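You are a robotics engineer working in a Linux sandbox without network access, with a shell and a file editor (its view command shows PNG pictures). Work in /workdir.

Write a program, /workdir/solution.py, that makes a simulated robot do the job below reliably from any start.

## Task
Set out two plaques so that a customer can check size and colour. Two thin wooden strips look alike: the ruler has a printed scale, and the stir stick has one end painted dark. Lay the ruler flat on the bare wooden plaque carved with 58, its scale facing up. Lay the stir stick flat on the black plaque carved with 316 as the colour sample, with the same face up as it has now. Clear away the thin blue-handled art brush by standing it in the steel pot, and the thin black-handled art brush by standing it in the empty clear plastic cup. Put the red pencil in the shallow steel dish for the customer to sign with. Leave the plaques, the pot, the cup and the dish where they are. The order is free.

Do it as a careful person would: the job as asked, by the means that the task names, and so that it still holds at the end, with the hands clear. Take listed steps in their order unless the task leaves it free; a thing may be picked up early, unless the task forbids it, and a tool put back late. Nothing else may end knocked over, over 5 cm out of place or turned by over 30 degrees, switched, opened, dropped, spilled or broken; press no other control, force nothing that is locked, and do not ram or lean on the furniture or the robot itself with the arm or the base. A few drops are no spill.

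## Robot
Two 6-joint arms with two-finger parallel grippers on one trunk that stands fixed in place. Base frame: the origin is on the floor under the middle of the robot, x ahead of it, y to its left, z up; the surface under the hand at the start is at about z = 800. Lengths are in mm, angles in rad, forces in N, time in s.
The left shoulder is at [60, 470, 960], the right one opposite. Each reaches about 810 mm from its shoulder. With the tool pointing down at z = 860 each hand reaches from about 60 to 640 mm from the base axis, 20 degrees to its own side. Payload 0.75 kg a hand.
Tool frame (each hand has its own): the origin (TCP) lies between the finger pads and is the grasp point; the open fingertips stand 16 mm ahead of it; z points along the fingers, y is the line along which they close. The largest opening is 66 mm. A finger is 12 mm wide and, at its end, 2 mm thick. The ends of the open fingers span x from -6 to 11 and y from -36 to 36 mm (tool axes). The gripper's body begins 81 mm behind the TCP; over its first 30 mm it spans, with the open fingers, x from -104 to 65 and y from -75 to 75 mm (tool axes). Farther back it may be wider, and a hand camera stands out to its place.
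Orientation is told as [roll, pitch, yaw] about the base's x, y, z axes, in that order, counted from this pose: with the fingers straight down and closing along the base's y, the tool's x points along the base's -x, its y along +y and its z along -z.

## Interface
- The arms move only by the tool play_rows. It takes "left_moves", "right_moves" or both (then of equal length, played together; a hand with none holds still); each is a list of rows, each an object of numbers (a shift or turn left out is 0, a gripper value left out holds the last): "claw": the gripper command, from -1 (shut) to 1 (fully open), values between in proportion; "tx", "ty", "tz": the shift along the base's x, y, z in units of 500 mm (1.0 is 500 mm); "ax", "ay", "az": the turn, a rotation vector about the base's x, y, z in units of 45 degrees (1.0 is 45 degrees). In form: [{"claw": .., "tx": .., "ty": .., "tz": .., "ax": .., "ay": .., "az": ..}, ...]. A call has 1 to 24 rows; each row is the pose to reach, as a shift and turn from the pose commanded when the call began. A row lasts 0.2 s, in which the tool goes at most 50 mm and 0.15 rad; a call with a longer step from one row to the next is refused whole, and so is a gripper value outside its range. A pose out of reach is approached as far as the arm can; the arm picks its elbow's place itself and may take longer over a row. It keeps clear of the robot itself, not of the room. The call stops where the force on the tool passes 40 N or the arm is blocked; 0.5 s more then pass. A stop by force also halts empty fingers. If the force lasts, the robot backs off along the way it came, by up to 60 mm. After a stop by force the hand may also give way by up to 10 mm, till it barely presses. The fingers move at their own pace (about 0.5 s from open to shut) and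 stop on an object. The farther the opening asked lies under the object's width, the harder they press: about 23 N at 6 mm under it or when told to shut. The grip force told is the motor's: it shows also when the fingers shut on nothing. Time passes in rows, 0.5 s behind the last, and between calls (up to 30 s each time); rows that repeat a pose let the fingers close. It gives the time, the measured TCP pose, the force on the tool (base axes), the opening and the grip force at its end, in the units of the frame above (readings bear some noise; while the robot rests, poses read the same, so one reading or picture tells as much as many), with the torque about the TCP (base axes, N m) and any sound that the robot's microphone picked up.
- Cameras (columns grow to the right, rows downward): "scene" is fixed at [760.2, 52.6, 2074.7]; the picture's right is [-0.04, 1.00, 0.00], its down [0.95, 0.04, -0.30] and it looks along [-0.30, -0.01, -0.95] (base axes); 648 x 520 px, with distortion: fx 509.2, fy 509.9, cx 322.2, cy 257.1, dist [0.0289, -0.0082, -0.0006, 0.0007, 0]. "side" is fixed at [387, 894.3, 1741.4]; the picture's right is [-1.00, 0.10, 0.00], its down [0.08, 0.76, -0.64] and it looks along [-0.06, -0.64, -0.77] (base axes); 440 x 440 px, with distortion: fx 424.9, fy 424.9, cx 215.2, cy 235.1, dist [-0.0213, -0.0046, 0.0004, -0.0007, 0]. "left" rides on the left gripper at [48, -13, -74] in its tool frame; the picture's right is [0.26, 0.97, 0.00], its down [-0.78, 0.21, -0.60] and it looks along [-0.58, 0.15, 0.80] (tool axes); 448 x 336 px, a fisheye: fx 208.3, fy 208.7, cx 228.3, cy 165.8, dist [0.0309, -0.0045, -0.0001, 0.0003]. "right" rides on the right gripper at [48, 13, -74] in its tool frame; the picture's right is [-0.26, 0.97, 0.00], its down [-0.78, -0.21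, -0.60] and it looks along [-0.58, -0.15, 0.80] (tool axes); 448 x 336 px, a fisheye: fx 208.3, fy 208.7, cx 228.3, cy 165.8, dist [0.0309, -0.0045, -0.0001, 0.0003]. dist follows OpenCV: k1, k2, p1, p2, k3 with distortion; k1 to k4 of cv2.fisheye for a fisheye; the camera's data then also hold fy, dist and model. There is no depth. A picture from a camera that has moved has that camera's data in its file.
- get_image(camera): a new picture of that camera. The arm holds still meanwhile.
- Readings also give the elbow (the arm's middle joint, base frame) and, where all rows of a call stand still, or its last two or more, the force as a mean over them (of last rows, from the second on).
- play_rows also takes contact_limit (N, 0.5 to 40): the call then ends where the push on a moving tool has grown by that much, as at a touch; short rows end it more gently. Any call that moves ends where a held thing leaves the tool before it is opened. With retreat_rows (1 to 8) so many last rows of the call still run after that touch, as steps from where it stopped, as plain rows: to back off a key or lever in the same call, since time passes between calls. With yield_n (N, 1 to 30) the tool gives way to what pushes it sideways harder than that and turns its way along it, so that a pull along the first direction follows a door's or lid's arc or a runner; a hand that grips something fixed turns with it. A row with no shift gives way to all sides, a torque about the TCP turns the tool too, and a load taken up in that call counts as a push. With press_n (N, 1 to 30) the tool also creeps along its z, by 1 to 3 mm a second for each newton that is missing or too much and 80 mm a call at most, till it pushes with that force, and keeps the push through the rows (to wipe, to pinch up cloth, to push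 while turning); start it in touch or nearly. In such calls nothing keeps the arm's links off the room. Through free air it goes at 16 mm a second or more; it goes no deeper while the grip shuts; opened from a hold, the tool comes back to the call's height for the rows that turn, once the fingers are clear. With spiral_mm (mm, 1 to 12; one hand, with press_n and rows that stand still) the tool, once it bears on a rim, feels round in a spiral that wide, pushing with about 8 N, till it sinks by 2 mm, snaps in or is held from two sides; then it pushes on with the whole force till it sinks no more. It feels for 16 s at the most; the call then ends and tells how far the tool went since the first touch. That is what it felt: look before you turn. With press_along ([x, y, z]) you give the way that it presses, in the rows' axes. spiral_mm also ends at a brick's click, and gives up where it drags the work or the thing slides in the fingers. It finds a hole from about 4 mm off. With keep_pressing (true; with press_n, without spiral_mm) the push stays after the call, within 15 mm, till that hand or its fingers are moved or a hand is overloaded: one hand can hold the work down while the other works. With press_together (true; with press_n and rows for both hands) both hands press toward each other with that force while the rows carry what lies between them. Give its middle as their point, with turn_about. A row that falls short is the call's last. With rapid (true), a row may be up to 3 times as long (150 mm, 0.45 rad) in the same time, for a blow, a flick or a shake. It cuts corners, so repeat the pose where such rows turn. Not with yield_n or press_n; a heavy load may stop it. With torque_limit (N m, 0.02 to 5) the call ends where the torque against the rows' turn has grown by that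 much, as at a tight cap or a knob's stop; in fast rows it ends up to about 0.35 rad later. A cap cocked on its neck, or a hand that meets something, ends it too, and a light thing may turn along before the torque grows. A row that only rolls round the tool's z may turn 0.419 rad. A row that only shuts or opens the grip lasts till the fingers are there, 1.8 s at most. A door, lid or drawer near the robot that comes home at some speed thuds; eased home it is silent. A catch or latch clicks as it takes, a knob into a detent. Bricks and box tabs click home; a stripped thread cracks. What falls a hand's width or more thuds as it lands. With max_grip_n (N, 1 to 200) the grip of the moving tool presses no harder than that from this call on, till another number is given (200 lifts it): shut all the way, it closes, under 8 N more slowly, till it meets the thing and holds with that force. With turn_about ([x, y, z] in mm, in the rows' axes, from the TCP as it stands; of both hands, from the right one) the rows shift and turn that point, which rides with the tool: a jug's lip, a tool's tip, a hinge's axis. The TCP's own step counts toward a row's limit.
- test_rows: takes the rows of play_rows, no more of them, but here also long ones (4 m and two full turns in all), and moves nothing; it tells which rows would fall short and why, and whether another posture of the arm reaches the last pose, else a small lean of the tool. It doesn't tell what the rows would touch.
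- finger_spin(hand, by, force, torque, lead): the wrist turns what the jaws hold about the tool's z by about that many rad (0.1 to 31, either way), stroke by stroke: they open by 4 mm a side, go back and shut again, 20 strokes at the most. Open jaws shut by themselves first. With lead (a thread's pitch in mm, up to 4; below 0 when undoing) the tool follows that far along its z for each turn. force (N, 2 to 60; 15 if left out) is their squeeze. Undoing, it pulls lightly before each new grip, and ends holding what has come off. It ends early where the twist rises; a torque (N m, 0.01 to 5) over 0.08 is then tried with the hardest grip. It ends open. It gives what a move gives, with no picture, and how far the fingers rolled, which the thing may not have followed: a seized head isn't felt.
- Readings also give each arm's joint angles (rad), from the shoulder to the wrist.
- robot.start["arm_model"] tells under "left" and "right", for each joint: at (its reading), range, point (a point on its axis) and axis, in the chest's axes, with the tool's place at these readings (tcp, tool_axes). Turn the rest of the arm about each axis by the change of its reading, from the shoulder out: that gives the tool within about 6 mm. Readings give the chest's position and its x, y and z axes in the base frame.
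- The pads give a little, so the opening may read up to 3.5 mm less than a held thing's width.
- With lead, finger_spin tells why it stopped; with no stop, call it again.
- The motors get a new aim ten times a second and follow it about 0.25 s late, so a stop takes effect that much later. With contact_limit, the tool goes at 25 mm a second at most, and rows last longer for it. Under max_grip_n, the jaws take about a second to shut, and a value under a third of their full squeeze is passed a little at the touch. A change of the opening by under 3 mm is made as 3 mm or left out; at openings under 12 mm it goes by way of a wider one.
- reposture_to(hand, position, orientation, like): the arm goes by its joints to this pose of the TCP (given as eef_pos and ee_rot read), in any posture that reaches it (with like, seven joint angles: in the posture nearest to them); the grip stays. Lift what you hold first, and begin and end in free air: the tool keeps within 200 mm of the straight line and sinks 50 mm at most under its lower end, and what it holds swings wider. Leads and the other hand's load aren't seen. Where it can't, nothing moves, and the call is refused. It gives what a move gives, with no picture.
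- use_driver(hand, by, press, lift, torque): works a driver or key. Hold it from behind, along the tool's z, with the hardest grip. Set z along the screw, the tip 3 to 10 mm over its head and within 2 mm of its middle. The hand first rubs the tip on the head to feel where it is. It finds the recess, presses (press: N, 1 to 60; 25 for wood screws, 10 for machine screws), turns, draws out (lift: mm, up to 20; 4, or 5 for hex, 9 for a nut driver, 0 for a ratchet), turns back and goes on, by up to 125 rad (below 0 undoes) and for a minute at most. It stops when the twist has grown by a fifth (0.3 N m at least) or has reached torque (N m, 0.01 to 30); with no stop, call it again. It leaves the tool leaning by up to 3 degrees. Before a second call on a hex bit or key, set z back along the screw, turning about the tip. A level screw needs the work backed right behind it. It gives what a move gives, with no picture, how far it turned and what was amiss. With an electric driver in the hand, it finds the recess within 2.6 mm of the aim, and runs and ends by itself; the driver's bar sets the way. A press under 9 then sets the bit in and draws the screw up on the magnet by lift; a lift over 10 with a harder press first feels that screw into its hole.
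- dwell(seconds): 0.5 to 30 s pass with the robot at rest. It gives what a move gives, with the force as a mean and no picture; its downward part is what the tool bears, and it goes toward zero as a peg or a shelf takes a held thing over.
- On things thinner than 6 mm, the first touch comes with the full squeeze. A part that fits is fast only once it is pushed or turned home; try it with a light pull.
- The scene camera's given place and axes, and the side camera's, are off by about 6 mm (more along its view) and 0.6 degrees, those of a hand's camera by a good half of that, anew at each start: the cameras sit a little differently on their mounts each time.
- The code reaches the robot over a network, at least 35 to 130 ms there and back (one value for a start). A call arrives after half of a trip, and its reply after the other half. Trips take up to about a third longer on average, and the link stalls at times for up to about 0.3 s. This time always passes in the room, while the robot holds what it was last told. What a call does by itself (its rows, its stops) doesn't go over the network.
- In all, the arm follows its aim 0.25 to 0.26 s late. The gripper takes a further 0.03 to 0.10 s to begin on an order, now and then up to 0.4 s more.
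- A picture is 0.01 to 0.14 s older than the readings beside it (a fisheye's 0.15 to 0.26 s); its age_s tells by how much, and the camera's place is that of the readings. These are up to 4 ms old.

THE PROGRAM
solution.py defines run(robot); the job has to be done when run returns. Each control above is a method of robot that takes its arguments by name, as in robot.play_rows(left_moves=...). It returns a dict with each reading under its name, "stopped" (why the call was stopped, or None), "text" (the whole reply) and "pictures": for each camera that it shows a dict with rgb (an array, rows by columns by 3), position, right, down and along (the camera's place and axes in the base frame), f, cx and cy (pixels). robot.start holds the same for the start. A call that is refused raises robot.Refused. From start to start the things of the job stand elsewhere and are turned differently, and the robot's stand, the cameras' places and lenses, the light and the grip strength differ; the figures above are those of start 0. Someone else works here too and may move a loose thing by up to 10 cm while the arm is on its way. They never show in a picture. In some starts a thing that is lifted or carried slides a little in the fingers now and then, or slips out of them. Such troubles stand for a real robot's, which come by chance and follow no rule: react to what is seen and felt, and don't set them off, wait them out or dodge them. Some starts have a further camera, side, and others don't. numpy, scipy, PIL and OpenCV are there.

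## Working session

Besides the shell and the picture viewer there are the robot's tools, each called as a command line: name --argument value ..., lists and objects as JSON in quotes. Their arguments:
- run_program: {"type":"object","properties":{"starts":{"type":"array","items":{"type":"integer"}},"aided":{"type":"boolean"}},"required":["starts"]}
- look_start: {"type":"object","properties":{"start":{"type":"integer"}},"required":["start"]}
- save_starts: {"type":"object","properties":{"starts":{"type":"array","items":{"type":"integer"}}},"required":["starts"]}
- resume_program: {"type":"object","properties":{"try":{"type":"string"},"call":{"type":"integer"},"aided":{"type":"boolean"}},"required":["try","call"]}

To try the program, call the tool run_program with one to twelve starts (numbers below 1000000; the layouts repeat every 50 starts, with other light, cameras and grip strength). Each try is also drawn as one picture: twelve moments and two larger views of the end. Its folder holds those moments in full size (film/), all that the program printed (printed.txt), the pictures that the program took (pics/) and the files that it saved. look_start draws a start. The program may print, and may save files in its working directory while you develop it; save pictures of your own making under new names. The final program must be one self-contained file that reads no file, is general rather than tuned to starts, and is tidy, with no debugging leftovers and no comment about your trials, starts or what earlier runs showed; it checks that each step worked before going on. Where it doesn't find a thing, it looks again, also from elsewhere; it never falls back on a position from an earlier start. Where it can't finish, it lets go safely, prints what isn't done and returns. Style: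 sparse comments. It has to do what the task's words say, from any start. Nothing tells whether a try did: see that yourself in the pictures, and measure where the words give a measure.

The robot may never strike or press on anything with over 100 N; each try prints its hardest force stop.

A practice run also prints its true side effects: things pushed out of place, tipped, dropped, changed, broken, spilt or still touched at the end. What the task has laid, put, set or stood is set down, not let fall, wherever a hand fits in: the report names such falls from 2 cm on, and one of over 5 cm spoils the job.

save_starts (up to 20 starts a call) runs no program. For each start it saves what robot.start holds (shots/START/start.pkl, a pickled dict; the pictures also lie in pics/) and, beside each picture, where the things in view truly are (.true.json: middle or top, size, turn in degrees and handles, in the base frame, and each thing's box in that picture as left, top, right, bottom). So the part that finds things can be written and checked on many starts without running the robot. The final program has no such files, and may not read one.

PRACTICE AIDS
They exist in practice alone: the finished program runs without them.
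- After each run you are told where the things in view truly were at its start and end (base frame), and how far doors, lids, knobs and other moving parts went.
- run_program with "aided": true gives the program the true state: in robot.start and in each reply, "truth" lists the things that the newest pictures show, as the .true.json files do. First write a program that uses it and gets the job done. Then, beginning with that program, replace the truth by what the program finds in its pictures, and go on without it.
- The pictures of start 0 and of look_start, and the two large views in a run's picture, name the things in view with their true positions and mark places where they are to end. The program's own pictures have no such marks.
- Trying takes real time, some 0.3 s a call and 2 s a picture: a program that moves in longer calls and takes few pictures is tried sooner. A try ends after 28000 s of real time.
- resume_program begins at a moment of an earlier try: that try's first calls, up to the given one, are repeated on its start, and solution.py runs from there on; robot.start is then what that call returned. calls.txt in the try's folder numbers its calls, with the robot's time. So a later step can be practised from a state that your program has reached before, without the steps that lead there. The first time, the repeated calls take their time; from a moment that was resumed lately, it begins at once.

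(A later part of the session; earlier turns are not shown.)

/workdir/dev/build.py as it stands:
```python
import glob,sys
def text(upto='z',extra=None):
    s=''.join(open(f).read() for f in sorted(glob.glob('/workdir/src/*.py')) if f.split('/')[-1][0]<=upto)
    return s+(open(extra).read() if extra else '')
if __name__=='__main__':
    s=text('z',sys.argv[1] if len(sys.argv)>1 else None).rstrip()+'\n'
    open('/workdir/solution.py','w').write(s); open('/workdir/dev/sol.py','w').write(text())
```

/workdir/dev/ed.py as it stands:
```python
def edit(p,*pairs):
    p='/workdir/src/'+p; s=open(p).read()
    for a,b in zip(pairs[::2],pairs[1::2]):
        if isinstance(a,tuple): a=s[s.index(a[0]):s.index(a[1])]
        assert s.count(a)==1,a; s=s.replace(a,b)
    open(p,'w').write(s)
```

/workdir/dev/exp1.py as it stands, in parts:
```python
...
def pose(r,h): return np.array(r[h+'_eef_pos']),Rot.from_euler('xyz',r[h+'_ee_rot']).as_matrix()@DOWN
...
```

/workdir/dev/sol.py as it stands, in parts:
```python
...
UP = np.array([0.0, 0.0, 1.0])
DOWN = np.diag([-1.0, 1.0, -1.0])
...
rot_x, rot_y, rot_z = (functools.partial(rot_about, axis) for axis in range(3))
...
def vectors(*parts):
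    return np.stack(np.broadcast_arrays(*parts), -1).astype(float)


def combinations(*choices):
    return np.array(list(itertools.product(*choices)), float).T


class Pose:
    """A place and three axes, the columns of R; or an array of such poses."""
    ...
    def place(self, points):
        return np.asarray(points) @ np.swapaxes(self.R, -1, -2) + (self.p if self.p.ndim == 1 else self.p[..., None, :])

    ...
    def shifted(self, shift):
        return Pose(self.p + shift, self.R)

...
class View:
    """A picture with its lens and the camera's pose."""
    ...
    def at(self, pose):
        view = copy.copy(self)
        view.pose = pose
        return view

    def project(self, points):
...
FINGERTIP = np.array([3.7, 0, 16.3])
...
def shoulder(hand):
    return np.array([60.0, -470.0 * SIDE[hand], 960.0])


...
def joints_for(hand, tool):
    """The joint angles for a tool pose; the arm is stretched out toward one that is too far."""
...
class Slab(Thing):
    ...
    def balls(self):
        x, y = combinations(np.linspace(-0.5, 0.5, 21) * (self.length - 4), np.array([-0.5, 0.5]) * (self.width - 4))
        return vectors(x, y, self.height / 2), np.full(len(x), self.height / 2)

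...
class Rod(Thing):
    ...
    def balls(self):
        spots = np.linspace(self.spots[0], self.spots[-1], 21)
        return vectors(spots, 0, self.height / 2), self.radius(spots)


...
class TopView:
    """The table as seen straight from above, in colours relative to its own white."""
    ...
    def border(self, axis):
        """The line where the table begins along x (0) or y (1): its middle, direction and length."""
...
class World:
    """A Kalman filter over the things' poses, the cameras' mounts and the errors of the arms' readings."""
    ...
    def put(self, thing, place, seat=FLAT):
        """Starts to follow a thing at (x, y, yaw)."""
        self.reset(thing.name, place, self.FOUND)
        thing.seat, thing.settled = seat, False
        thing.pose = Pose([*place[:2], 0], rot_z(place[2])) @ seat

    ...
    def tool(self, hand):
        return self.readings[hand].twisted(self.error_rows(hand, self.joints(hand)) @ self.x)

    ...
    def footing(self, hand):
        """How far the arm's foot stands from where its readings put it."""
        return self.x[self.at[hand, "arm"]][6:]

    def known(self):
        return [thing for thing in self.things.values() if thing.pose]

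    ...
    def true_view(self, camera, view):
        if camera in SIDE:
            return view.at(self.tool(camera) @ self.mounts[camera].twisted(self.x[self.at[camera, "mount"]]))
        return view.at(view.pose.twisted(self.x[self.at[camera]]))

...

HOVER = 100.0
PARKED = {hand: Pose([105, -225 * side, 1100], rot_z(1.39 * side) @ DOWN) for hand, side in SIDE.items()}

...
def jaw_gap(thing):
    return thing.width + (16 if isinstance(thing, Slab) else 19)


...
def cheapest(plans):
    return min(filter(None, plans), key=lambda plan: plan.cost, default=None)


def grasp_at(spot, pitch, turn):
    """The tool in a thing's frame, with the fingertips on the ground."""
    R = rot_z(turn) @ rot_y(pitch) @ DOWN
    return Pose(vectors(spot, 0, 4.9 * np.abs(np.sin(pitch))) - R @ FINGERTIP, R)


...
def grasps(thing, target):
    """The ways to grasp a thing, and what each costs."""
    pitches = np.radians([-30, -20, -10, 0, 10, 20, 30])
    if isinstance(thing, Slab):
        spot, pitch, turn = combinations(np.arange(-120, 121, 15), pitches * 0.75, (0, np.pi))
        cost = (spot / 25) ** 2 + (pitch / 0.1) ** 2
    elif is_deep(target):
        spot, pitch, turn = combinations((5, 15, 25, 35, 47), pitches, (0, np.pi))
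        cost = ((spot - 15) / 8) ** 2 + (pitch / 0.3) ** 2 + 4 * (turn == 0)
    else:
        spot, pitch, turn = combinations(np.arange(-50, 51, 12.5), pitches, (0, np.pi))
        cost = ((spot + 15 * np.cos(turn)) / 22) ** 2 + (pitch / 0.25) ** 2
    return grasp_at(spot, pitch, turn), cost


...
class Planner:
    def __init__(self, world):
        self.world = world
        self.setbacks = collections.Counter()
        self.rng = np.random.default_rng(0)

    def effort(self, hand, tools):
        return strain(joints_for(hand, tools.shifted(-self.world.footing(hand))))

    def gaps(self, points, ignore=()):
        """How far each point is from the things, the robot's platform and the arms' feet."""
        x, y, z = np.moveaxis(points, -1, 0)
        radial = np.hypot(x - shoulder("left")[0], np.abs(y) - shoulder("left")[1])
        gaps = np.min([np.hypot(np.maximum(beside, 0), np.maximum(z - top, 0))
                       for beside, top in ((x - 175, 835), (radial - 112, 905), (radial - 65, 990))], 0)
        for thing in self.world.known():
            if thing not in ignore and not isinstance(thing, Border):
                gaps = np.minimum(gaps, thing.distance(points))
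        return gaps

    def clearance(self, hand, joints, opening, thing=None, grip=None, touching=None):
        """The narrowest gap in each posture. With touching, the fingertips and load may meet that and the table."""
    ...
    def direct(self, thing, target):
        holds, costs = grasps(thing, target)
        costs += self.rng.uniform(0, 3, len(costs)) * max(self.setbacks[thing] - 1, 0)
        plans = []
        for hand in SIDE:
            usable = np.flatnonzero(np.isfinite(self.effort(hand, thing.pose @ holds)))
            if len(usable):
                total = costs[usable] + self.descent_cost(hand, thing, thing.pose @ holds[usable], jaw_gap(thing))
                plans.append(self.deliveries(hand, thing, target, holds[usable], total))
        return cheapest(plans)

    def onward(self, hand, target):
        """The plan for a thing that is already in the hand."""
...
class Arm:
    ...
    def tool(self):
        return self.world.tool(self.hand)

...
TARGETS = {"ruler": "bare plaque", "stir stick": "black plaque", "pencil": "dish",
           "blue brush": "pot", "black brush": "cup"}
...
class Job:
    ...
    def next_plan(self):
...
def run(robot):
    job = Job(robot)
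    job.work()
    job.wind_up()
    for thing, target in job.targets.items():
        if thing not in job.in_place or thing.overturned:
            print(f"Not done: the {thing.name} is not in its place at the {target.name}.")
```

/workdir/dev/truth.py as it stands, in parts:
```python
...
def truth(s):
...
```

View /workdir/runs/040_start1016/film.png

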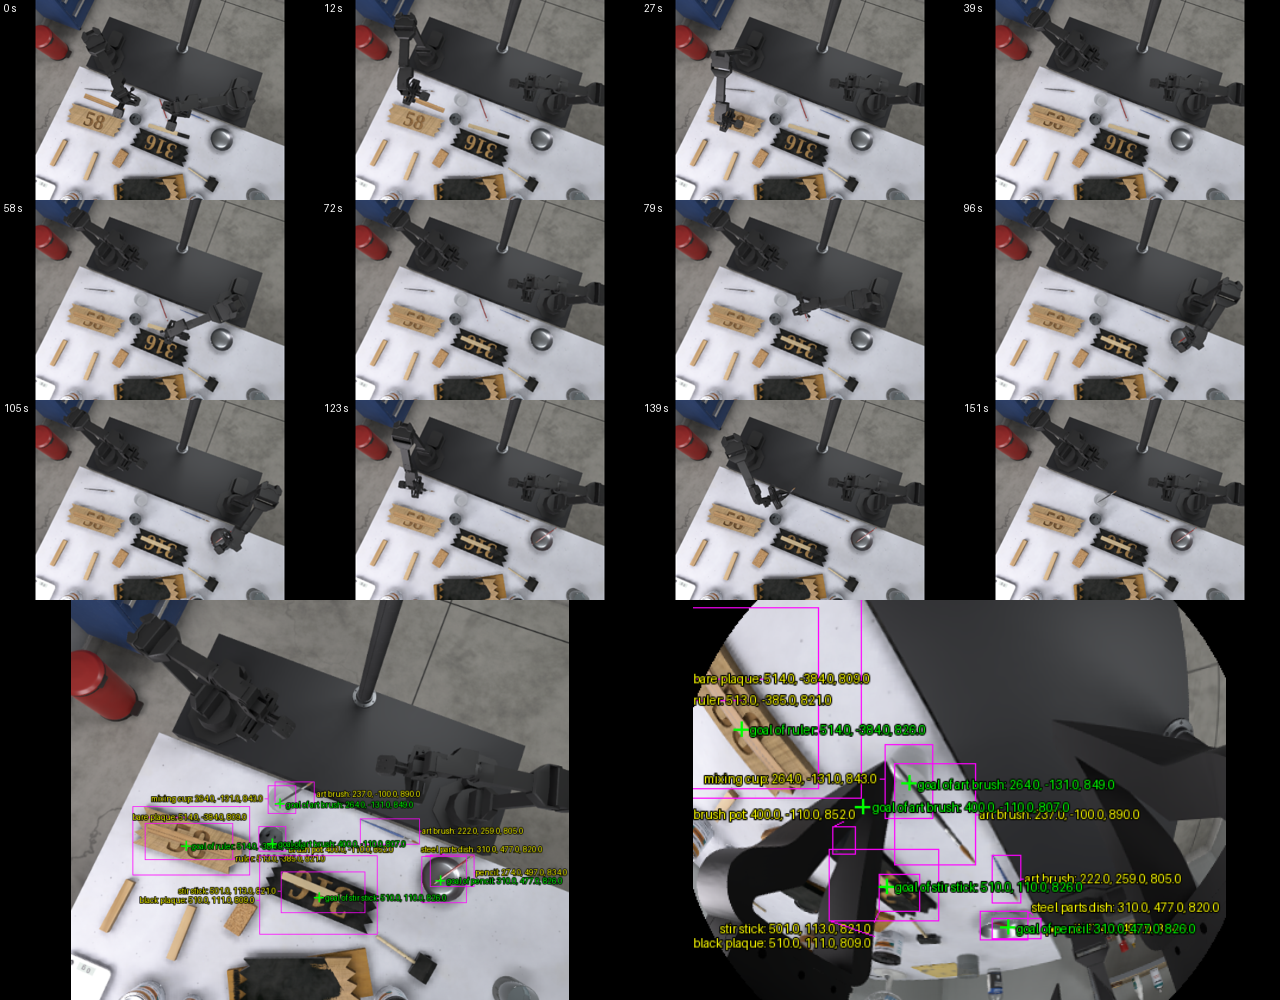

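```bash
cd /workdir; cp solution.py /tmp/solution_040.py; rm -rf /tmp/src_040; cp -r src /tmp/src_040; ls runs/040_start1016/pics | grep png | tr '\n' ' '; ls -d runs/*_start{16,66,116,166,216}; for r in runs/*_start{16,66,116,166,216}; do echo $r; grep -h "PICK blue" $r/log.txt | cut -c1-130; done; cd dev; python build.py trace.py
```

```text
000_left.png 000_right.png 000_scene.png 000_side.png 004_scene.png 007_right.png 009_right.png 013_right.png 020_right.png 022_right.png 023_scene.png 032_scene.png 036_left.png 038_left.png 042_left.png 048_left.png 050_left.png 051_scene.png 060_scene.png 062_left.png 066_left.png 069_left.png 077_left.png 080_left.png 081_scene.png 084_left.png 085_scene.png 092_scene.png 095_right.png 099_right.png 106_right.png 110_right.png 111_scene.png 114_right.png 115_scene.png 122_scene.png runs/009_start16
runs/010_start16
runs/016_start66
runs/022_start116
runs/031_start166
runs/032_start166
runs/033_start166
runs/034_start216
runs/009_start16
[57] PICK blue brush>pot left cost 11 spot 45 pitch 10 flip 1 goal [ -0.  -29.9 108.6]
runs/010_start16
[86] PICK blue brush>pot left cost 12 spot 45 pitch 10 flip 1 goal [ -0.  -29.9 108.6]
runs/016_start66
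[86] PICK blue brush>pot left cost 11 spot 18 pitch 0 flip 1 goal [ -0.  -29.9 108.6]
runs/022_start116
[77] PICK blue brush>pot left cost 8 spot 25 pitch 10 flip 1 goal [ -0.  -29.9 108.6]
runs/031_start166
[71] PICK blue brush>pot left cost 16 spot 25 pitch 10 flip 1 goal [ -0.  -29.9 108.6] carry
runs/032_start166
runs/033_start166
runs/034_start216
[87] PICK blue brush>pot left cost 16 spot 25 pitch 10 flip 1 goal [ -0.  -29.9 108.6] carrygrep: runs/033_start166/log.txt: No such file or directory
```

run_program --starts '[1016]' --aided true

```text
start 1016: the program ran to its end; ended at 161 s after 106 calls; force stops 0; side effects: none; picture: runs/041_start1016/film.png
truly, at the start (base frame, mm): ruler middle [377.0, -378.0, 801.0], turned -89.0 degrees; bare plaque middle [514.0, -384.0, 809.0], turned 94.0 degrees; stir stick middle [392.0, 126.0, 802.0], turned 95.0 degrees; black plaque middle [510.0, 111.0, 809.0], turned -90.0 degrees; art brush middle [222.0, 259.0, 805.0], turned 89.0 degrees; brush pot middle [400.0, -110.0, 852.0], turned -90.0 degrees; art brush middle [302.0, -449.0, 805.0], turned 106.0 degrees; mixing cup middle [264.0, -130.0, 843.0], turned 129.0 degrees; pencil middle [265.0, 38.0, 804.0], turned -139.0 degrees; steel parts dish middle [310.0, 477.0, 820.0], turned -83.0 degrees
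truly, at the end (base frame, mm): ruler middle [514.0, -382.0, 821.0], turned -86.0 degrees; bare plaque middle [514.0, -384.0, 809.0], turned 94.0 degrees; stir stick middle [511.0, 114.0, 821.0], turned 90.0 degrees; black plaque middle [510.0, 111.0, 809.0], turned -90.0 degrees; art brush middle [222.0, 259.0, 805.0], turned 89.0 degrees; brush pot middle [400.0, -110.0, 852.0], turned -90.0 degrees; art brush middle [235.0, -101.0, 890.0], turned 134.0 degrees; mixing cup middle [264.0, -130.0, 843.0], turned 129.0 degrees; pencil middle [280.0, 495.0, 832.0], turned -30.0 degrees; steel parts dish middle [310.0, 477.0, 820.0], turned -83.0 degrees
Trying again: the ruler is not where it was.
Not done: the blue brush is not in its place at the pot.
```

```bash
cd /workdir/dev; export OMP_NUM_THREADS=1; grep -h "SURVEY" ../runs/041_start1016/log.txt | cut -c1-210 | sed -n '1p;$p'; cat > laststate.py <<'E'
"""Replays a traced run and saves the job's state at every next_plan."""
import pickle,sys,os,contextlib,io
import sol as S
class Done(Exception): pass
def one(run):
    st,calls,_=pickle.load(open(f'/workdir/runs/{run}/calls.pkl','rb'))
    class R:
        start=st; i=0
        class Refused(Exception): pass
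        def __getattr__(s,n):
            def f(**k):
                m,kk,r=calls[R.i]
                if m!=n or (n=='get_image' and kk!=k): raise Done
                R.i+=1; return r
            return f
    old=S.Job.next_plan; os.makedirs('/tmp/st',exist_ok=True)
    def nxt(j):
        pickle.dump({k:v for k,v in j.__dict__.items() if k not in('robot','arms','records')},open(f'/tmp/st/{run}_{R.i:03d}.pkl','wb')); return old(j)
    S.Job.next_plan=nxt
    try:
        with contextlib.redirect_stdout(io.StringIO()): S.run(R())
    except (Done,IndexError): pass
    finally: S.Job.next_plan=old
for r in sys.argv[1:]: one(r)
E
python laststate.py 041_start1016; ls /tmp/st; cat > why.py <<'E'
import pickle,sys,glob
import sol as S
from sol import *
np.set_printoptions(linewidth=200,precision=1,suppress=True)
def load(f):
    j=S.Job.__new__(S.Job); j.__dict__.update(pickle.load(open(f,'rb'))); return j
if __name__=='__main__':
    j=load(sorted(glob.glob('/tmp/st/041*'))[-1]); t=j.things['blue brush']; tg=j.targets[t]; P=j.planner; w=j.world
    print(t.pose.p,np.degrees(t.pose.yaw),'footing',w.footing('left'),'edge',j.things['near edge'].pose.p)
    holds,c=grasps(t,tg); tools=t.pose@holds
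    for hand in ('left',):
        ef=P.effort(hand,tools); steps=tools[:,None].shifted(np.outer([0,12,30,60,HOVER],UP))
        gap=P.clearance(hand,joints_for(hand,steps),jaw_gap(t),t,touching=t)
        for i in range(len(c)):
            if holds[i].place(FINGERTIP)[0]>14 and holds[i].place(FINGERTIP)[0]<26: print(holds[i].place(FINGERTIP)[0].round(),int(holds[i].R[0,0]>0),np.degrees(np.arcsin(holds[i].R[0,2])).round(),'eff',P.effort(hand,steps[i]),'gap',gap[i],np.round(joints_for(hand,tools[i]),2).tolist())
E
python why.py | cut -c1-150
```

```text
[3] SURVEY ruler [-17.   3.] stir st [-11.   4.] bare pl [-16.   1.] black p [-11.   4.] blue br [-9.  7.] black b [-18.   5.] pencil [-13.   4.] pot [-13.   4.] cup [-14.   4.] dish [-6.  5.] shares
[106] SURVEY ruler* [-16.  -1.] stir st* [ -9. -29.] bare pl [-12.   1.] black p [-8.  4.] blue br [-7.  6.] black b* [-13.  17.] pencil* [-3. 13.] pot [-9.  3.] cup [-10.   2.] dish [-4.  5.] shares 1.00 1.00 
041_start1016_003.pkl
041_start1016_015.pkl
041_start1016_034.pkl
041_start1016_059.pkl
041_start1016_082.pkl
041_start1016_106.pkl
[215.  265.3 800. ] 88.24177730772654 footing [2.4 9.5 0.1] edge [182.3  59.9 800. ]
15.0 0 30.0 eff [inf inf 1.7 1.5 1.3] gap [-3.3  5.4 19.2 35.2 69.9] [1.09, 0.3, 2.18, -0.27, 1.14, 2.81]
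15.0 1 -30.0 eff [2.3 1.9 1.3 0.6 0.2] gap [-1.8  6.4 19.8 35.4 65.9] [0.49, -0.03, 2.73, 1.2, 0.5, -2.2]
15.0 0 20.0 eff [1.4 1.3 1.2 1.  0.8] gap [-1.   8.6 19.8 35.2 69.8] [1.04, 0.2, 2.28, -0.22, 0.97, 2.73]
15.0 1 -20.0 eff [2.5 1.9 1.2 0.3 0.1] gap [-0.1  9.2 20.3 35.3 69.9] [0.65, -0.06, 2.66, 0.72, 0.43, -1.6]
15.0 0 10.0 eff [0.6 0.6 0.5 0.4 0.4] gap [ 0.6 10.5 20.2 35.1 69.6] [0.97, 0.1, 2.39, -0.14, 0.8, 2.61]
15.0 1 -10.0 eff [1.5 1.  0.5 0.  0. ] gap [ 1.1 10.9 20.5 35.2 69.7] [0.78, -0.03, 2.57, 0.27, 0.5, -1.05]
15.0 0 0.0 eff [0.5 0.2 0.  0.  0. ] gap [ 1.2 11.2 20.3 34.9 69.5] [0.87, 0.02, 2.49, -0.0, 0.63, 2.41]
15.0 1 0.0 eff [0.4 0.2 0.  0.  0. ] gap [ 1.1 11.1 20.2 34.9 69.5] [0.89, 0.03, 2.47, -0.0, 0.63, -0.71]
15.0 0 -10.0 eff [1.6 1.1 0.5 0.  0. ] gap [ 0.7 10.3 20.3 35.2 69.7] [0.76, -0.04, 2.59, 0.28, 0.49, 2.06]
15.0 1 10.0 eff [0. 0. 0. 0. 0.] gap [-0.1  9.8 19.8 35.1 69.6] [0.98, 0.12, 2.37, -0.14, 0.8, -0.51]
15.0 0 -20.0 eff [2.6 2.  1.2 0.3 0.1] gap [-0.9  7.9 19.9 35.3 67.1] [0.62, -0.06, 2.67, 0.75, 0.43, 1.49]
15.0 1 20.0 eff [0. 0. 0. 0. 0.] gap [-2.1  7.2 19.2 35.2 69.8] [1.05, 0.22, 2.26, -0.22, 0.97, -0.4]
15.0 0 -30.0 eff [2.3 1.9 1.3 0.6 0.2] gap [-2.6  4.7 16.6 21.3 46.8] [0.46, -0.02, 2.74, 1.22, 0.51, 0.88]
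15.0 1 30.0 eff [0. 0. 0. 0. 0.] gap [-4.4  3.5 18.5 35.2 69.9] [1.1, 0.33, 2.15, -0.27, 1.14, -0.33]
25.0 0 30.0 eff [inf inf 1.7 1.4 1.2] gap [-3.   5.6 19.5 35.4 70. ] [1.08, 0.29, 2.21, -0.28, 1.13, 2.8]
25.0 1 -30.0 eff [2.1 1.7 1.2 0.5 0.2] gap [-1.5  6.5 20.1 35.6 62.3] [0.44, -0.04, 2.74, 1.17, 0.52, -2.23]
25.0 0 20.0 eff [1.3 1.2 1.1 0.9 0.8] gap [-0.8  8.7 20.1 35.4 69.9] [1.02, 0.18, 2.31, -0.23, 0.96, 2.72]
25.0 1 -20.0 eff [2.4 1.8 1.1 0.3 0.1] gap [ 0.2  9.3 20.6 35.5 70. ] [0.61, -0.07, 2.68, 0.73, 0.45, -1.64]
25.0 0 10.0 eff [0.5 0.5 0.4 0.4 0.3] gap [ 0.8 10.7 20.4 35.3 69.8] [0.94, 0.08, 2.42, -0.15, 0.79, 2.6]
25.0 1 -10.0 eff [1.5 1.  0.5 0.  0. ] gap [ 1.3 11.  20.8 35.4 69.8] [0.75, -0.05, 2.59, 0.28, 0.5, -1.09]
25.0 0 0.0 eff [0.5 0.2 0.  0.  0. ] gap [ 1.4 11.3 20.5 35.1 69.6] [0.85, 0.0, 2.52, -0.0, 0.62, 2.39]
25.0 1 0.0 eff [0.5 0.2 0.  0.  0. ] gap [ 1.3 11.3 20.4 35.1 69.6] [0.87, 0.02, 2.5, -0.0, 0.63, -0.73]
25.0 0 -10.0 eff [1.6 1.1 0.5 0.  0. ] gap [ 0.9 10.4 20.6 35.4 69.8] [0.72, -0.05, 2.61, 0.29, 0.49, 2.02]
25.0 1 10.0 eff [0. 0. 0. 0. 0.] gap [ 0.2  9.9 20.1 35.3 69.8] [0.96, 0.1, 2.4, -0.15, 0.79, -0.53]
25.0 0 -20.0 eff [2.4 1.9 1.1 0.3 0.1] gap [-0.6  8.1 19.4 33.9 64.7] [0.57, -0.07, 2.69, 0.75, 0.44, 1.44]
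25.0 1 20.0 eff [0. 0. 0. 0. 0.] gap [-1.9  7.3 19.5 35.4 69.9] [1.03, 0.2, 2.29, -0.23, 0.96, -0.41]
25.0 0 -30.0 eff [2.1 1.7 1.2 0.5 0.2] gap [-2.3  4.9 13.7 18.6 45.1] [0.41, -0.03, 2.75, 1.19, 0.52, 0.86]
25.0 1 30.0 eff [0. 0. 0. 0. 0.] gap [-4.1  3.7 18.7 35.4 70. ] [1.09, 0.31, 2.19, -0.28, 1.13, -0.33]
```

```bash
cd /workdir/dev; export OMP_NUM_THREADS=1; cat > plat.py <<'E'
"""Hand views near the platform with candidate edges drawn in."""
import pickle,sys,contextlib,io,cv2,numpy as np
import sol as S
class Done(Exception): pass
out=[]
def one(run):
    st,calls,_=pickle.load(open(f'/workdir/runs/{run}/calls.pkl','rb'))
    class R:
        start=st; i=0
        class Refused(Exception): pass
        def __getattr__(s,n):
            def f(**k):
                m,kk,r=calls[R.i]
                if m!=n or (n=='get_image' and kk!=k): raise Done
                R.i+=1; return r
            return f
    old=S.World.look
    def look(w,cam,v):
        r=old(w,cam,v); tv=w.true_view(cam,v)
        if cam=='scene' or w.tool(cam).p[0]<300:
            T={x['name']:np.array(x['centre']) for x in calls[R.i-1][2].get('truth',[])}
            out.append((run,R.i,cam,tv,{h:w.footing(h).copy() for h in S.SIDE},{t.name:t.pose for t in w.known()},T))
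        return r
    S.World.look=look
    try:
        with contextlib.redirect_stdout(io.StringIO()): S.run(R())
    except (Done,IndexError): pass
    finally: S.World.look=old
for r in sys.argv[1:]: one(r)
pickle.dump(out,open('/tmp/plat.pkl','wb'))
for o in out:
    if o[2]!='scene': print(o[0],o[1],o[2],o[3].pose.p.round(),o[4][o[2]].round(1))
E
python plat.py 034_start216 041_start1016
```

```text
034_start216 65 left [299.  84. 985.] [ 2.5  1.  -0.5]
034_start216 68 left [297.  85. 895.] [ 2.3  1.1 -0.9]
034_start216 74 left [296.  84. 917.] [ 3.4  2.4 -0.6]
034_start216 76 left [241. 498. 989.] [ 3.7  2.1 -0.6]
034_start216 80 left [245. 504. 957.] [ 3.3  2.1 -0.4]
034_start216 89 left [208. 311. 991.] [ 2.   1.8 -0.3]
034_start216 92 left [211. 314. 904.] [ 2.   1.8 -0.1]
034_start216 97 left [210. 313. 927.] [ 2.   1.8 -0.1]
034_start216 116 right [ 300. -379.  990.] [-1.   0.5 -0.5]
034_start216 120 right [ 303. -380.  903.] [-0.8  0.3  0.1]
034_start216 130 right [ 259. -159. 1108.] [-0.6 -0.8 -0. ]
034_start216 133 right [ 254. -151. 1046.] [-0.1 -1.  -0.1]
041_start1016 61 left [288.  88. 992.] [ 1.1  8.3 -0.2]
041_start1016 65 left [288.  92. 901.] [1.1 9.2 0.2]
041_start1016 70 left [287.  92. 926.] [1.2 9.3 0.2]
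041_start1016 72 left [237. 500. 995.] [1.1 8.6 0. ]
041_start1016 75 left [236. 503. 964.] [1.1 8.5 0.1]
041_start1016 84 right [ 282. -389.  986.] [-13.6   4.5   0.7]
041_start1016 88 right [ 284. -387.  897.] [-13.6   4.7   0.8]
041_start1016 93 right [ 281. -390.  924.] [-13.5   4.7   0.8]
041_start1016 96 right [ 244. -105. 1100.] [-13.7   4.6   1.2]
041_start1016 99 right [ 250. -111. 1038.] [-13.8   4.4   1.2]
```

```bash
cd /workdir/dev; python - <<'E'
import pickle,cv2,numpy as np
import sol as S
O=[o for o in pickle.load(open('/tmp/plat.pkl','rb')) if o[0].startswith('034') and o[1] in (89,92,97,130,116,68) and o[2]!='scene']
ims=[]
for run,i,cam,v,*_ in O:
    im=cv2.resize(np.clip((v.rgb/255)**.6*255,0,255).astype(np.uint8)[...,::-1],None,fx=1,fy=1).copy()
    for (x,z),c in (((175,835),(0,0,255)),((175,800),(0,255,0))):
        px=v.project(S.vectors(x,np.arange(-200,201,12)+v.pose.p[1],z))
        for u in px: cv2.circle(im,tuple(u.round().astype(int).tolist()),1,c,-1)
    cv2.putText(im,str(i),(4,16),0,.6,(0,255,255),2); ims.append(im)
cv2.imwrite('../view/h.png',np.vstack([np.hstack(ims[:3]),np.hstack(ims[3:])]))
E
```

```text
(no output)
```

View /workdir/view/h.png

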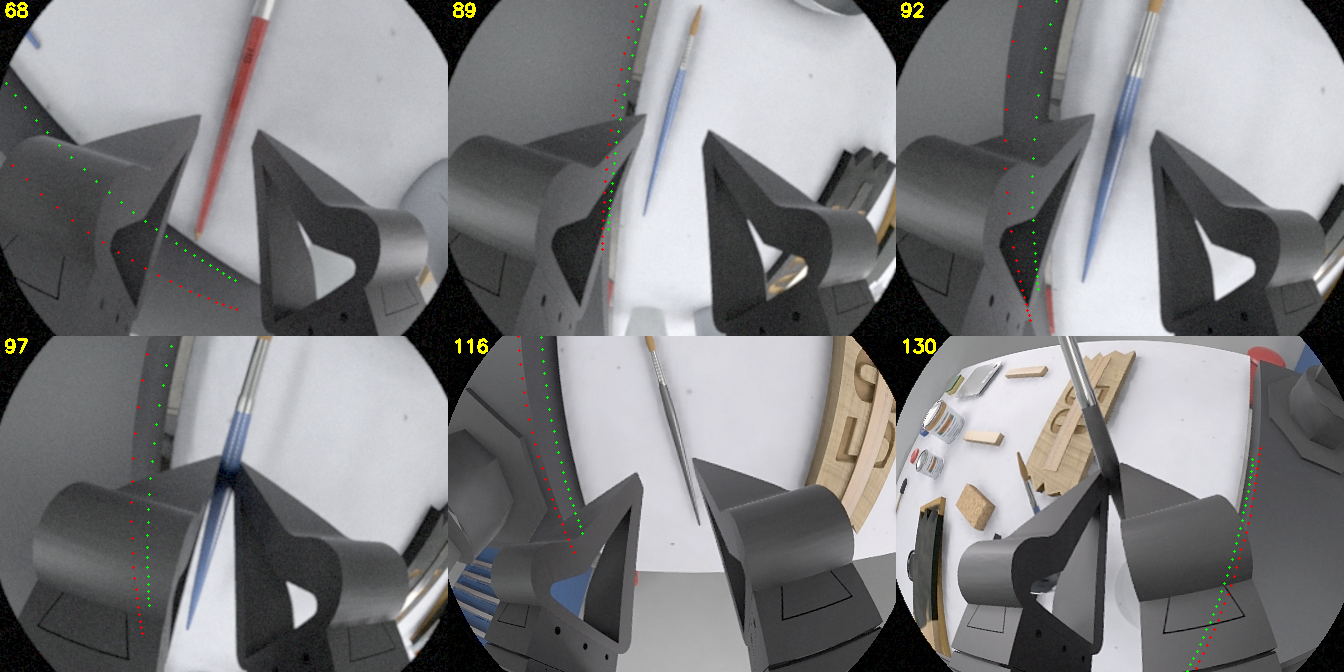

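```bash
cd /workdir/dev; cp sol.py /tmp/sol_old.py; python - <<'E'
from ed import edit
edit('e_plan.py','''def grasp_at(spot, pitch, turn):
    """The tool in a thing's frame, with the fingertips on the ground."""
    R = rot_z(turn) @ rot_y(pitch) @ DOWN
    return Pose(vectors(spot, 0, 4.9 * np.abs(np.sin(pitch))) - R @ FINGERTIP, R)
''','''def grasp_at(spot, pitch, turn, lean=0):
    """The tool in a thing's frame, with the fingertips on the ground. To get past something, it leans and stands aside."""
    R = rot_x(-lean) @ rot_z(turn) @ rot_y(pitch) @ DOWN
    return Pose(vectors(spot, 40 * lean, 4.9 * np.abs(np.sin(pitch)) + 14 * np.abs(lean)) - R @ FINGERTIP, R)
'''.replace("The tool in a thing's frame, with the fingertips on the ground. To get past something, it leans and stands aside.","The tool in a thing's frame, fingertips on the ground. Where room is short, it leans and stands aside."),
'''    pitches = np.radians([-30, -20, -10, 0, 10, 20, 30])
    if isinstance(thing, Slab):
        spot, pitch, turn = combinations(np.arange(-120, 121, 15), pitches * 0.75, (0, np.pi))''','''    pitches, turns, leans = np.radians([-30, -20, -10, 0, 10, 20, 30]), (0, np.pi), (0, -0.1, 0.1)
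    if isinstance(thing, Slab):
        spot, pitch, turn, lean = combinations(np.arange(-120, 121, 15), pitches * 0.75, turns, [0])''',
"spot, pitch, turn = combinations((5, 15, 25, 35, 47), pitches, (0, np.pi))","spot, pitch, turn, lean = combinations((5, 15, 25, 35, 47), pitches, turns, leans)",
"spot, pitch, turn = combinations(np.arange(-50, 51, 12.5), pitches, (0, np.pi))","spot, pitch, turn, lean = combinations(np.arange(-50, 51, 12.5), pitches, turns, leans)",
"    return grasp_at(spot, pitch, turn), cost\n","    return grasp_at(spot, pitch, turn, lean), cost + 6 * (lean != 0)\n",
"HOVER = 100.0\n","HOVER, PLATFORM_FRONT = 100.0, 175.0\n",
"        self.setbacks = collections.Counter()\n","        self.setbacks = collections.Counter()\n        self.platform_front = PLATFORM_FRONT\n",
"((x - 175, 835), (radial - 112, 905), (radial - 65, 990))], 0)","((x - self.platform_front, 835), (radial - 112, 905), (radial - 65, 990))], 0)")
edit('g_job.py','''                break
        return cheapest(plans)
''','''                break
        if waiting and not any(plans) and planner.platform_front == PLATFORM_FRONT:
            # The cameras' errors can make a thing seem nearer to the platform than it is.
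            planner.platform_front -= 10
            return self.next_plan()
        return cheapest(plans)
''')
E
python build.py; awk 'length>120' ../solution.py; cat tplan.py | head -40; ls ../shots | tr '\n' ' '; cat truth.py | head -20
```

```text
from tw import *
from truth import load
def truth_world(s):
    T=truth(s); w=World({})
    for h in SIDE: w.moved(h,PARKED[h]); w.openings[h]=66
    for n,t in w.things.items():
        if TN.get(n,n) in T: tt=T[TN.get(n,n)]; w.put(t,[*tt['centre'][:2],0 if n in TN else np.radians(tt['yaw'])])
    return w
def show(p):
    if not p: return 'NONE'
    g=p.grasp; tip=g.place(FINGERTIP); pitch=np.degrees(np.arcsin(g.R[0,2])); o=f"{p.hand[0]}{p.cost:.0f} s{tip[0]:.0f} p{pitch:.0f} f{int(g.R[0,0]>0)}"
    if not (p.means=="drag"):
        q=min(joints_for(p.hand,p.thing.pose@g)[2],joints_for(p.hand,p.target.pose@p.goal@g)[2],joints_for(p.hand,p.target.pose@p.goal.shifted(p.entry)@g)[2])
        if q<0.85: o+=f' Q{q:.2f}'
    if isinstance(p.target,Slab) and not (p.means=="drag"): o+=f" @{p.goal.p[0]:.0f},{p.goal.p[1]:.0f},{np.degrees(np.arcsin(abs(p.goal.R[2,1]))):.0f}"
    if (p.means=="drag"): return o+f' DRAG{p.entry.round()}'
    if p.target.name=='table': o+=f" R{p.target.pose.p[0]:.0f},{p.target.pose.p[1]:.0f}"
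    return o
if __name__=='__main__':
  for s in map(int,sys.argv[1:]) if len(sys.argv)>1 else range(40):
    w=truth_world(s); pl=Planner(w); top=TopView(View(load(s)['pictures']['scene'])); o=[]; t0=time.time()
    x=top.GRID[...,0]; b=top.border(0); top.bare=(x>(b[0][0] if b else 250))&(np.abs(top.GRID[...,1])<600)
    for n,tn in TARGETS.items():
        th=w.things[n]; p=pl.plan(th,w.things[tn],top); t=show(p)
        if p and p.target.name=='table':
            th.pose=p.target.pose; p=pl.plan(th,w.things[tn],top); t+=' > '+show(p)
        if p: th.pose=p.target.pose@p.goal; th.settled=True
        o.append(t)
    print(s,' | '.join(o),f'{time.time()-t0:.1f}s')
0 1 10 11 12 13 14 15 16 17 18 19 2 20 21 22 23 24 25 26 27 28 29 3 30 31 32 33 34 35 36 37 38 39 4 5 6 7 8 9 import json,pickle,numpy as np,glob
def load(s): return pickle.load(open(f'/workdir/shots/{s}/start.pkl','rb'))
def truth(s):
    out={}
    for f in glob.glob(f'/workdir/shots/{s}/pics/*.true.json'):
        for t in json.load(open(f))['things']:
            n=t['name']
            out[(n,tuple(t['centre']))]=t
    res={}
    br=sorted([t for (n,_),t in out.items() if n=='art brush'],key=lambda t:t['centre'][1])
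    for (n,_),t in out.items():
        if n!='art brush': res[n]=t
    for t in br: res['black brush' if t['centre'][1]<0 else 'blue brush']=t
    return res
if __name__=='__main__':
    T={s:truth(s) for s in range(40)}
    names=sorted({n for t in T.values() for n in t})
    for n in names:
        a=np.array([t[n]['centre']+t[n]['size']+[t[n]['yaw'],t[n]['tilt']]+t[n]['foot_top_z'] for t in T.values() if n in t])
        print(n,len(a)); print('  min',a.min(0)); print('  max',a.max(0)); print('  yaw',sorted(a[:,6].astype(int).tolist()))
```

save_starts --starts '[40,41,42,43,44,45,46,47,48,49]'

```text
shots/40: start.pkl, pics/000_scene.true.json, pics/000_right.true.json, pics/000_left.true.json, pics/000_side.true.json
shots/41: start.pkl, pics/000_scene.true.json, pics/000_right.true.json, pics/000_left.true.json, pics/000_side.true.json
shots/42: start.pkl, pics/000_scene.true.json, pics/000_right.true.json, pics/000_left.true.json, pics/000_side.true.json
shots/43: start.pkl, pics/000_scene.true.json, pics/000_right.true.json, pics/000_left.true.json, pics/000_side.true.json
shots/44: start.pkl, pics/000_scene.true.json, pics/000_right.true.json, pics/000_left.true.json, pics/000_side.true.json
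shots/45: start.pkl, pics/000_scene.true.json, pics/000_right.true.json, pics/000_left.true.json, pics/000_side.true.json
shots/46: start.pkl, pics/000_scene.true.json, pics/000_right.true.json, pics/000_left.true.json, pics/000_side.true.json
shots/47: start.pkl, pics/000_scene.true.json, pics/000_right.true.json, pics/000_left.true.json, pics/000_side.true.json
shots/48: start.pkl, pics/000_scene.true.json, pics/000_right.true.json, pics/000_left.true.json, pics/000_side.true.json
shots/49: start.pkl, pics/000_scene.true.json, pics/000_right.true.json, pics/000_left.true.json, pics/000_side.true.json
```

```bash
cd /workdir/dev; cat > mc.py <<'E'
"""How often planning fails under camera errors; with 'moved', one thing is also shifted by up to 10 cm."""
import sys,importlib.util,time,numpy as np
from truth import truth,load
spec=importlib.util.spec_from_file_location('S',sys.argv[1]); S=importlib.util.module_from_spec(spec); sys.modules['S']=S; spec.loader.exec_module(S)
TN={'pot':'brush pot','cup':'mixing cup','dish':'steel parts dish'}
N,moved=int(sys.argv[2]),sys.argv[3]=='moved'
for s in map(int,sys.argv[4:]):
    T=truth(s); top=S.TopView(S.View(load(s)['pictures']['scene'])); b=top.border(0); edge=round(((b[0][0] if b else 240)-190)/50)*50+190
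    fails=[]; leans=0; slack=0; t0=time.time()
    for k in range(N):
        rng=np.random.default_rng(s*1000+k); w=S.World({})
        F=S.Pose([*rng.normal(0,8,2),0],np.eye(3))@S.Pose([400,0,0],S.rot_z(rng.normal(0,.009)))@S.Pose([-400,0,0],np.eye(3))
        for h in S.SIDE:
            w.x[w.at[h,'arm']][6:8]=(F.place(S.shoulder(h))-S.shoulder(h))[:2]*.7+rng.normal(0,4,2); w.moved(h,S.PARKED[h]); w.openings[h]=66
        top.bare=(top.GRID[...,0]>edge+F.p[0])&(np.abs(top.GRID[...,1])<600)
        for n,t in w.things.items():
            if TN.get(n,n) in T: tt=T[TN.get(n,n)]; w.put(t,[*F.place(tt['centre'])[:2],0 if n in TN else np.radians(tt['yaw'])])
        j=S.Job.__new__(S.Job); j.world,j.things,j.top,j.planner=w,w.things,top,S.Planner(w); j.targets={w.things[a]:w.things[b] for a,b in S.TARGETS.items()}
        if moved:
            t=list(j.targets)[rng.integers(5)]; p0=t.pose
            for _ in range(50):
                p=S.Pose(p0.p+S.rot_z(rng.uniform(0,6.3))[:,0]*rng.uniform(30,100),S.rot_z(p0.yaw+rng.normal(0,.2))); pts=p.place(t.balls()[0])
                if j.planner.gaps(pts,[t]).min()>12 and pts[:,0].min()>edge+F.p[0]+15: w.put(t,[*p.p[:2],p.yaw]); break
        for _ in range(14):
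            p=j.next_plan()
            if not p: break
            leans+=abs(p.grasp.R[1,2])>.05
            if p.means=='drag': w.put(p.thing,[*p.goal.p[:2],p.goal.yaw])
            elif p.target.name=='table': w.put(p.thing,[*p.target.pose.p[:2],p.target.pose.yaw])
            else: p.thing.pose=p.target.pose@p.goal; p.thing.settled=True
        slack+=getattr(j.planner,'platform_front',175)<175
        fails+=[f'{k}:{t.name}@{t.pose.p[0]:.0f},{t.pose.p[1]:.0f}' for t in j.targets if not t.settled]
    print(s,'fails',fails,'leans',leans,'slack',slack,f'{(time.time()-t0)/N:.1f}s',flush=True)
E
export OMP_NUM_THREADS=1
(python mc.py /tmp/sol_old.py 12 still 16 41 42 43 46 > /tmp/mc_old.txt 2>&1 &) ; python mc.py sol.py 12 still 16 41 42 43 46 > /tmp/mc_new.txt 2>&1; sleep 3; echo old; cut -c1-250 /tmp/mc_old.txt; echo new; cut -c1-250 /tmp/mc_new.txt
```

```text
old
16 fails ['1:blue brush@215,250', '5:blue brush@207,268'] leans 0 slack 0 4.1s
41 fails [] leans 0 slack 0 0.7s
42 fails [] leans 0 slack 0 0.4s
43 fails ['0:blue brush@206,314', '1:blue brush@206,312', '5:blue brush@203,320', '5:black brush@211,-448', '6:blue brush@213,323', '9:blue brush@209,329', '10:blue brush@205,329', '11:blue brush@209,332'] leans 0 slack 0 2.5s
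46 fails [] leans 0 slack 0 0.5s
new
16 fails [] leans 8 slack 0 3.2s
41 fails [] leans 0 slack 0 0.9s
42 fails [] leans 1 slack 0 0.6s
43 fails [] leans 18 slack 0 4.2s
46 fails [] leans 0 slack 0 0.7s
```

```bash
cd /workdir; ls; wc -l solution.py src/*.py; ls dev
```

```text
dev
pics
runs
shots
solution.py
src
start0
view
  1835 solution.py
   236 src/a_geometry.py
   247 src/b_things.py
   203 src/c_search.py
   374 src/d_world.py
   334 src/e_plan.py
   114 src/f_arm.py
   327 src/g_job.py
  3670 total
al.py
al2.py
boot.pkl
boot.py
build.py
c1.py
c2.py
c3.py
c4.py
ch.py
ed.py
ends.py
ev.py
exp1.py
exp2.py
exp3.py
exp4.py
exp5.py
exp6.py
exp7.py
exp8.py
exp9.py
faces.py
faces2.py
faces3.py
faces_s.py
fing.py
fing2.py
firsts.pkl
firsts.py
fit2.py
fitpost.py
fr.py
fz.py
gr.py
grab.py
held.py
held2.py
hy.py
inplace.py
laststate.py
lo.py
lo2.py
load2.py
lying.py
m.py
margins.py
mc.py
mont.py
moves.py
mv.py
mv2.py
mv3.py
occl.py
ok.py
onpl.py
onpl2.py
onpl3.py
ortho.py
pert.py
pert2.py
piv.py
piv2.py
piv3.py
plat.py
post.pkl
post2.pkl
prof.py
replay.py
sagr.py
shapes.py
shapes2.py
slips.py
snap.py
snap2.py
sol.py
src_old
t2.py
t3.py
tplan.py
tr.py
trace.py
truth.py
tsearch.py
tturn.py
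tw.py
tw2.py
tw3.py
v1.py
v2.py
way.py
why.py
```

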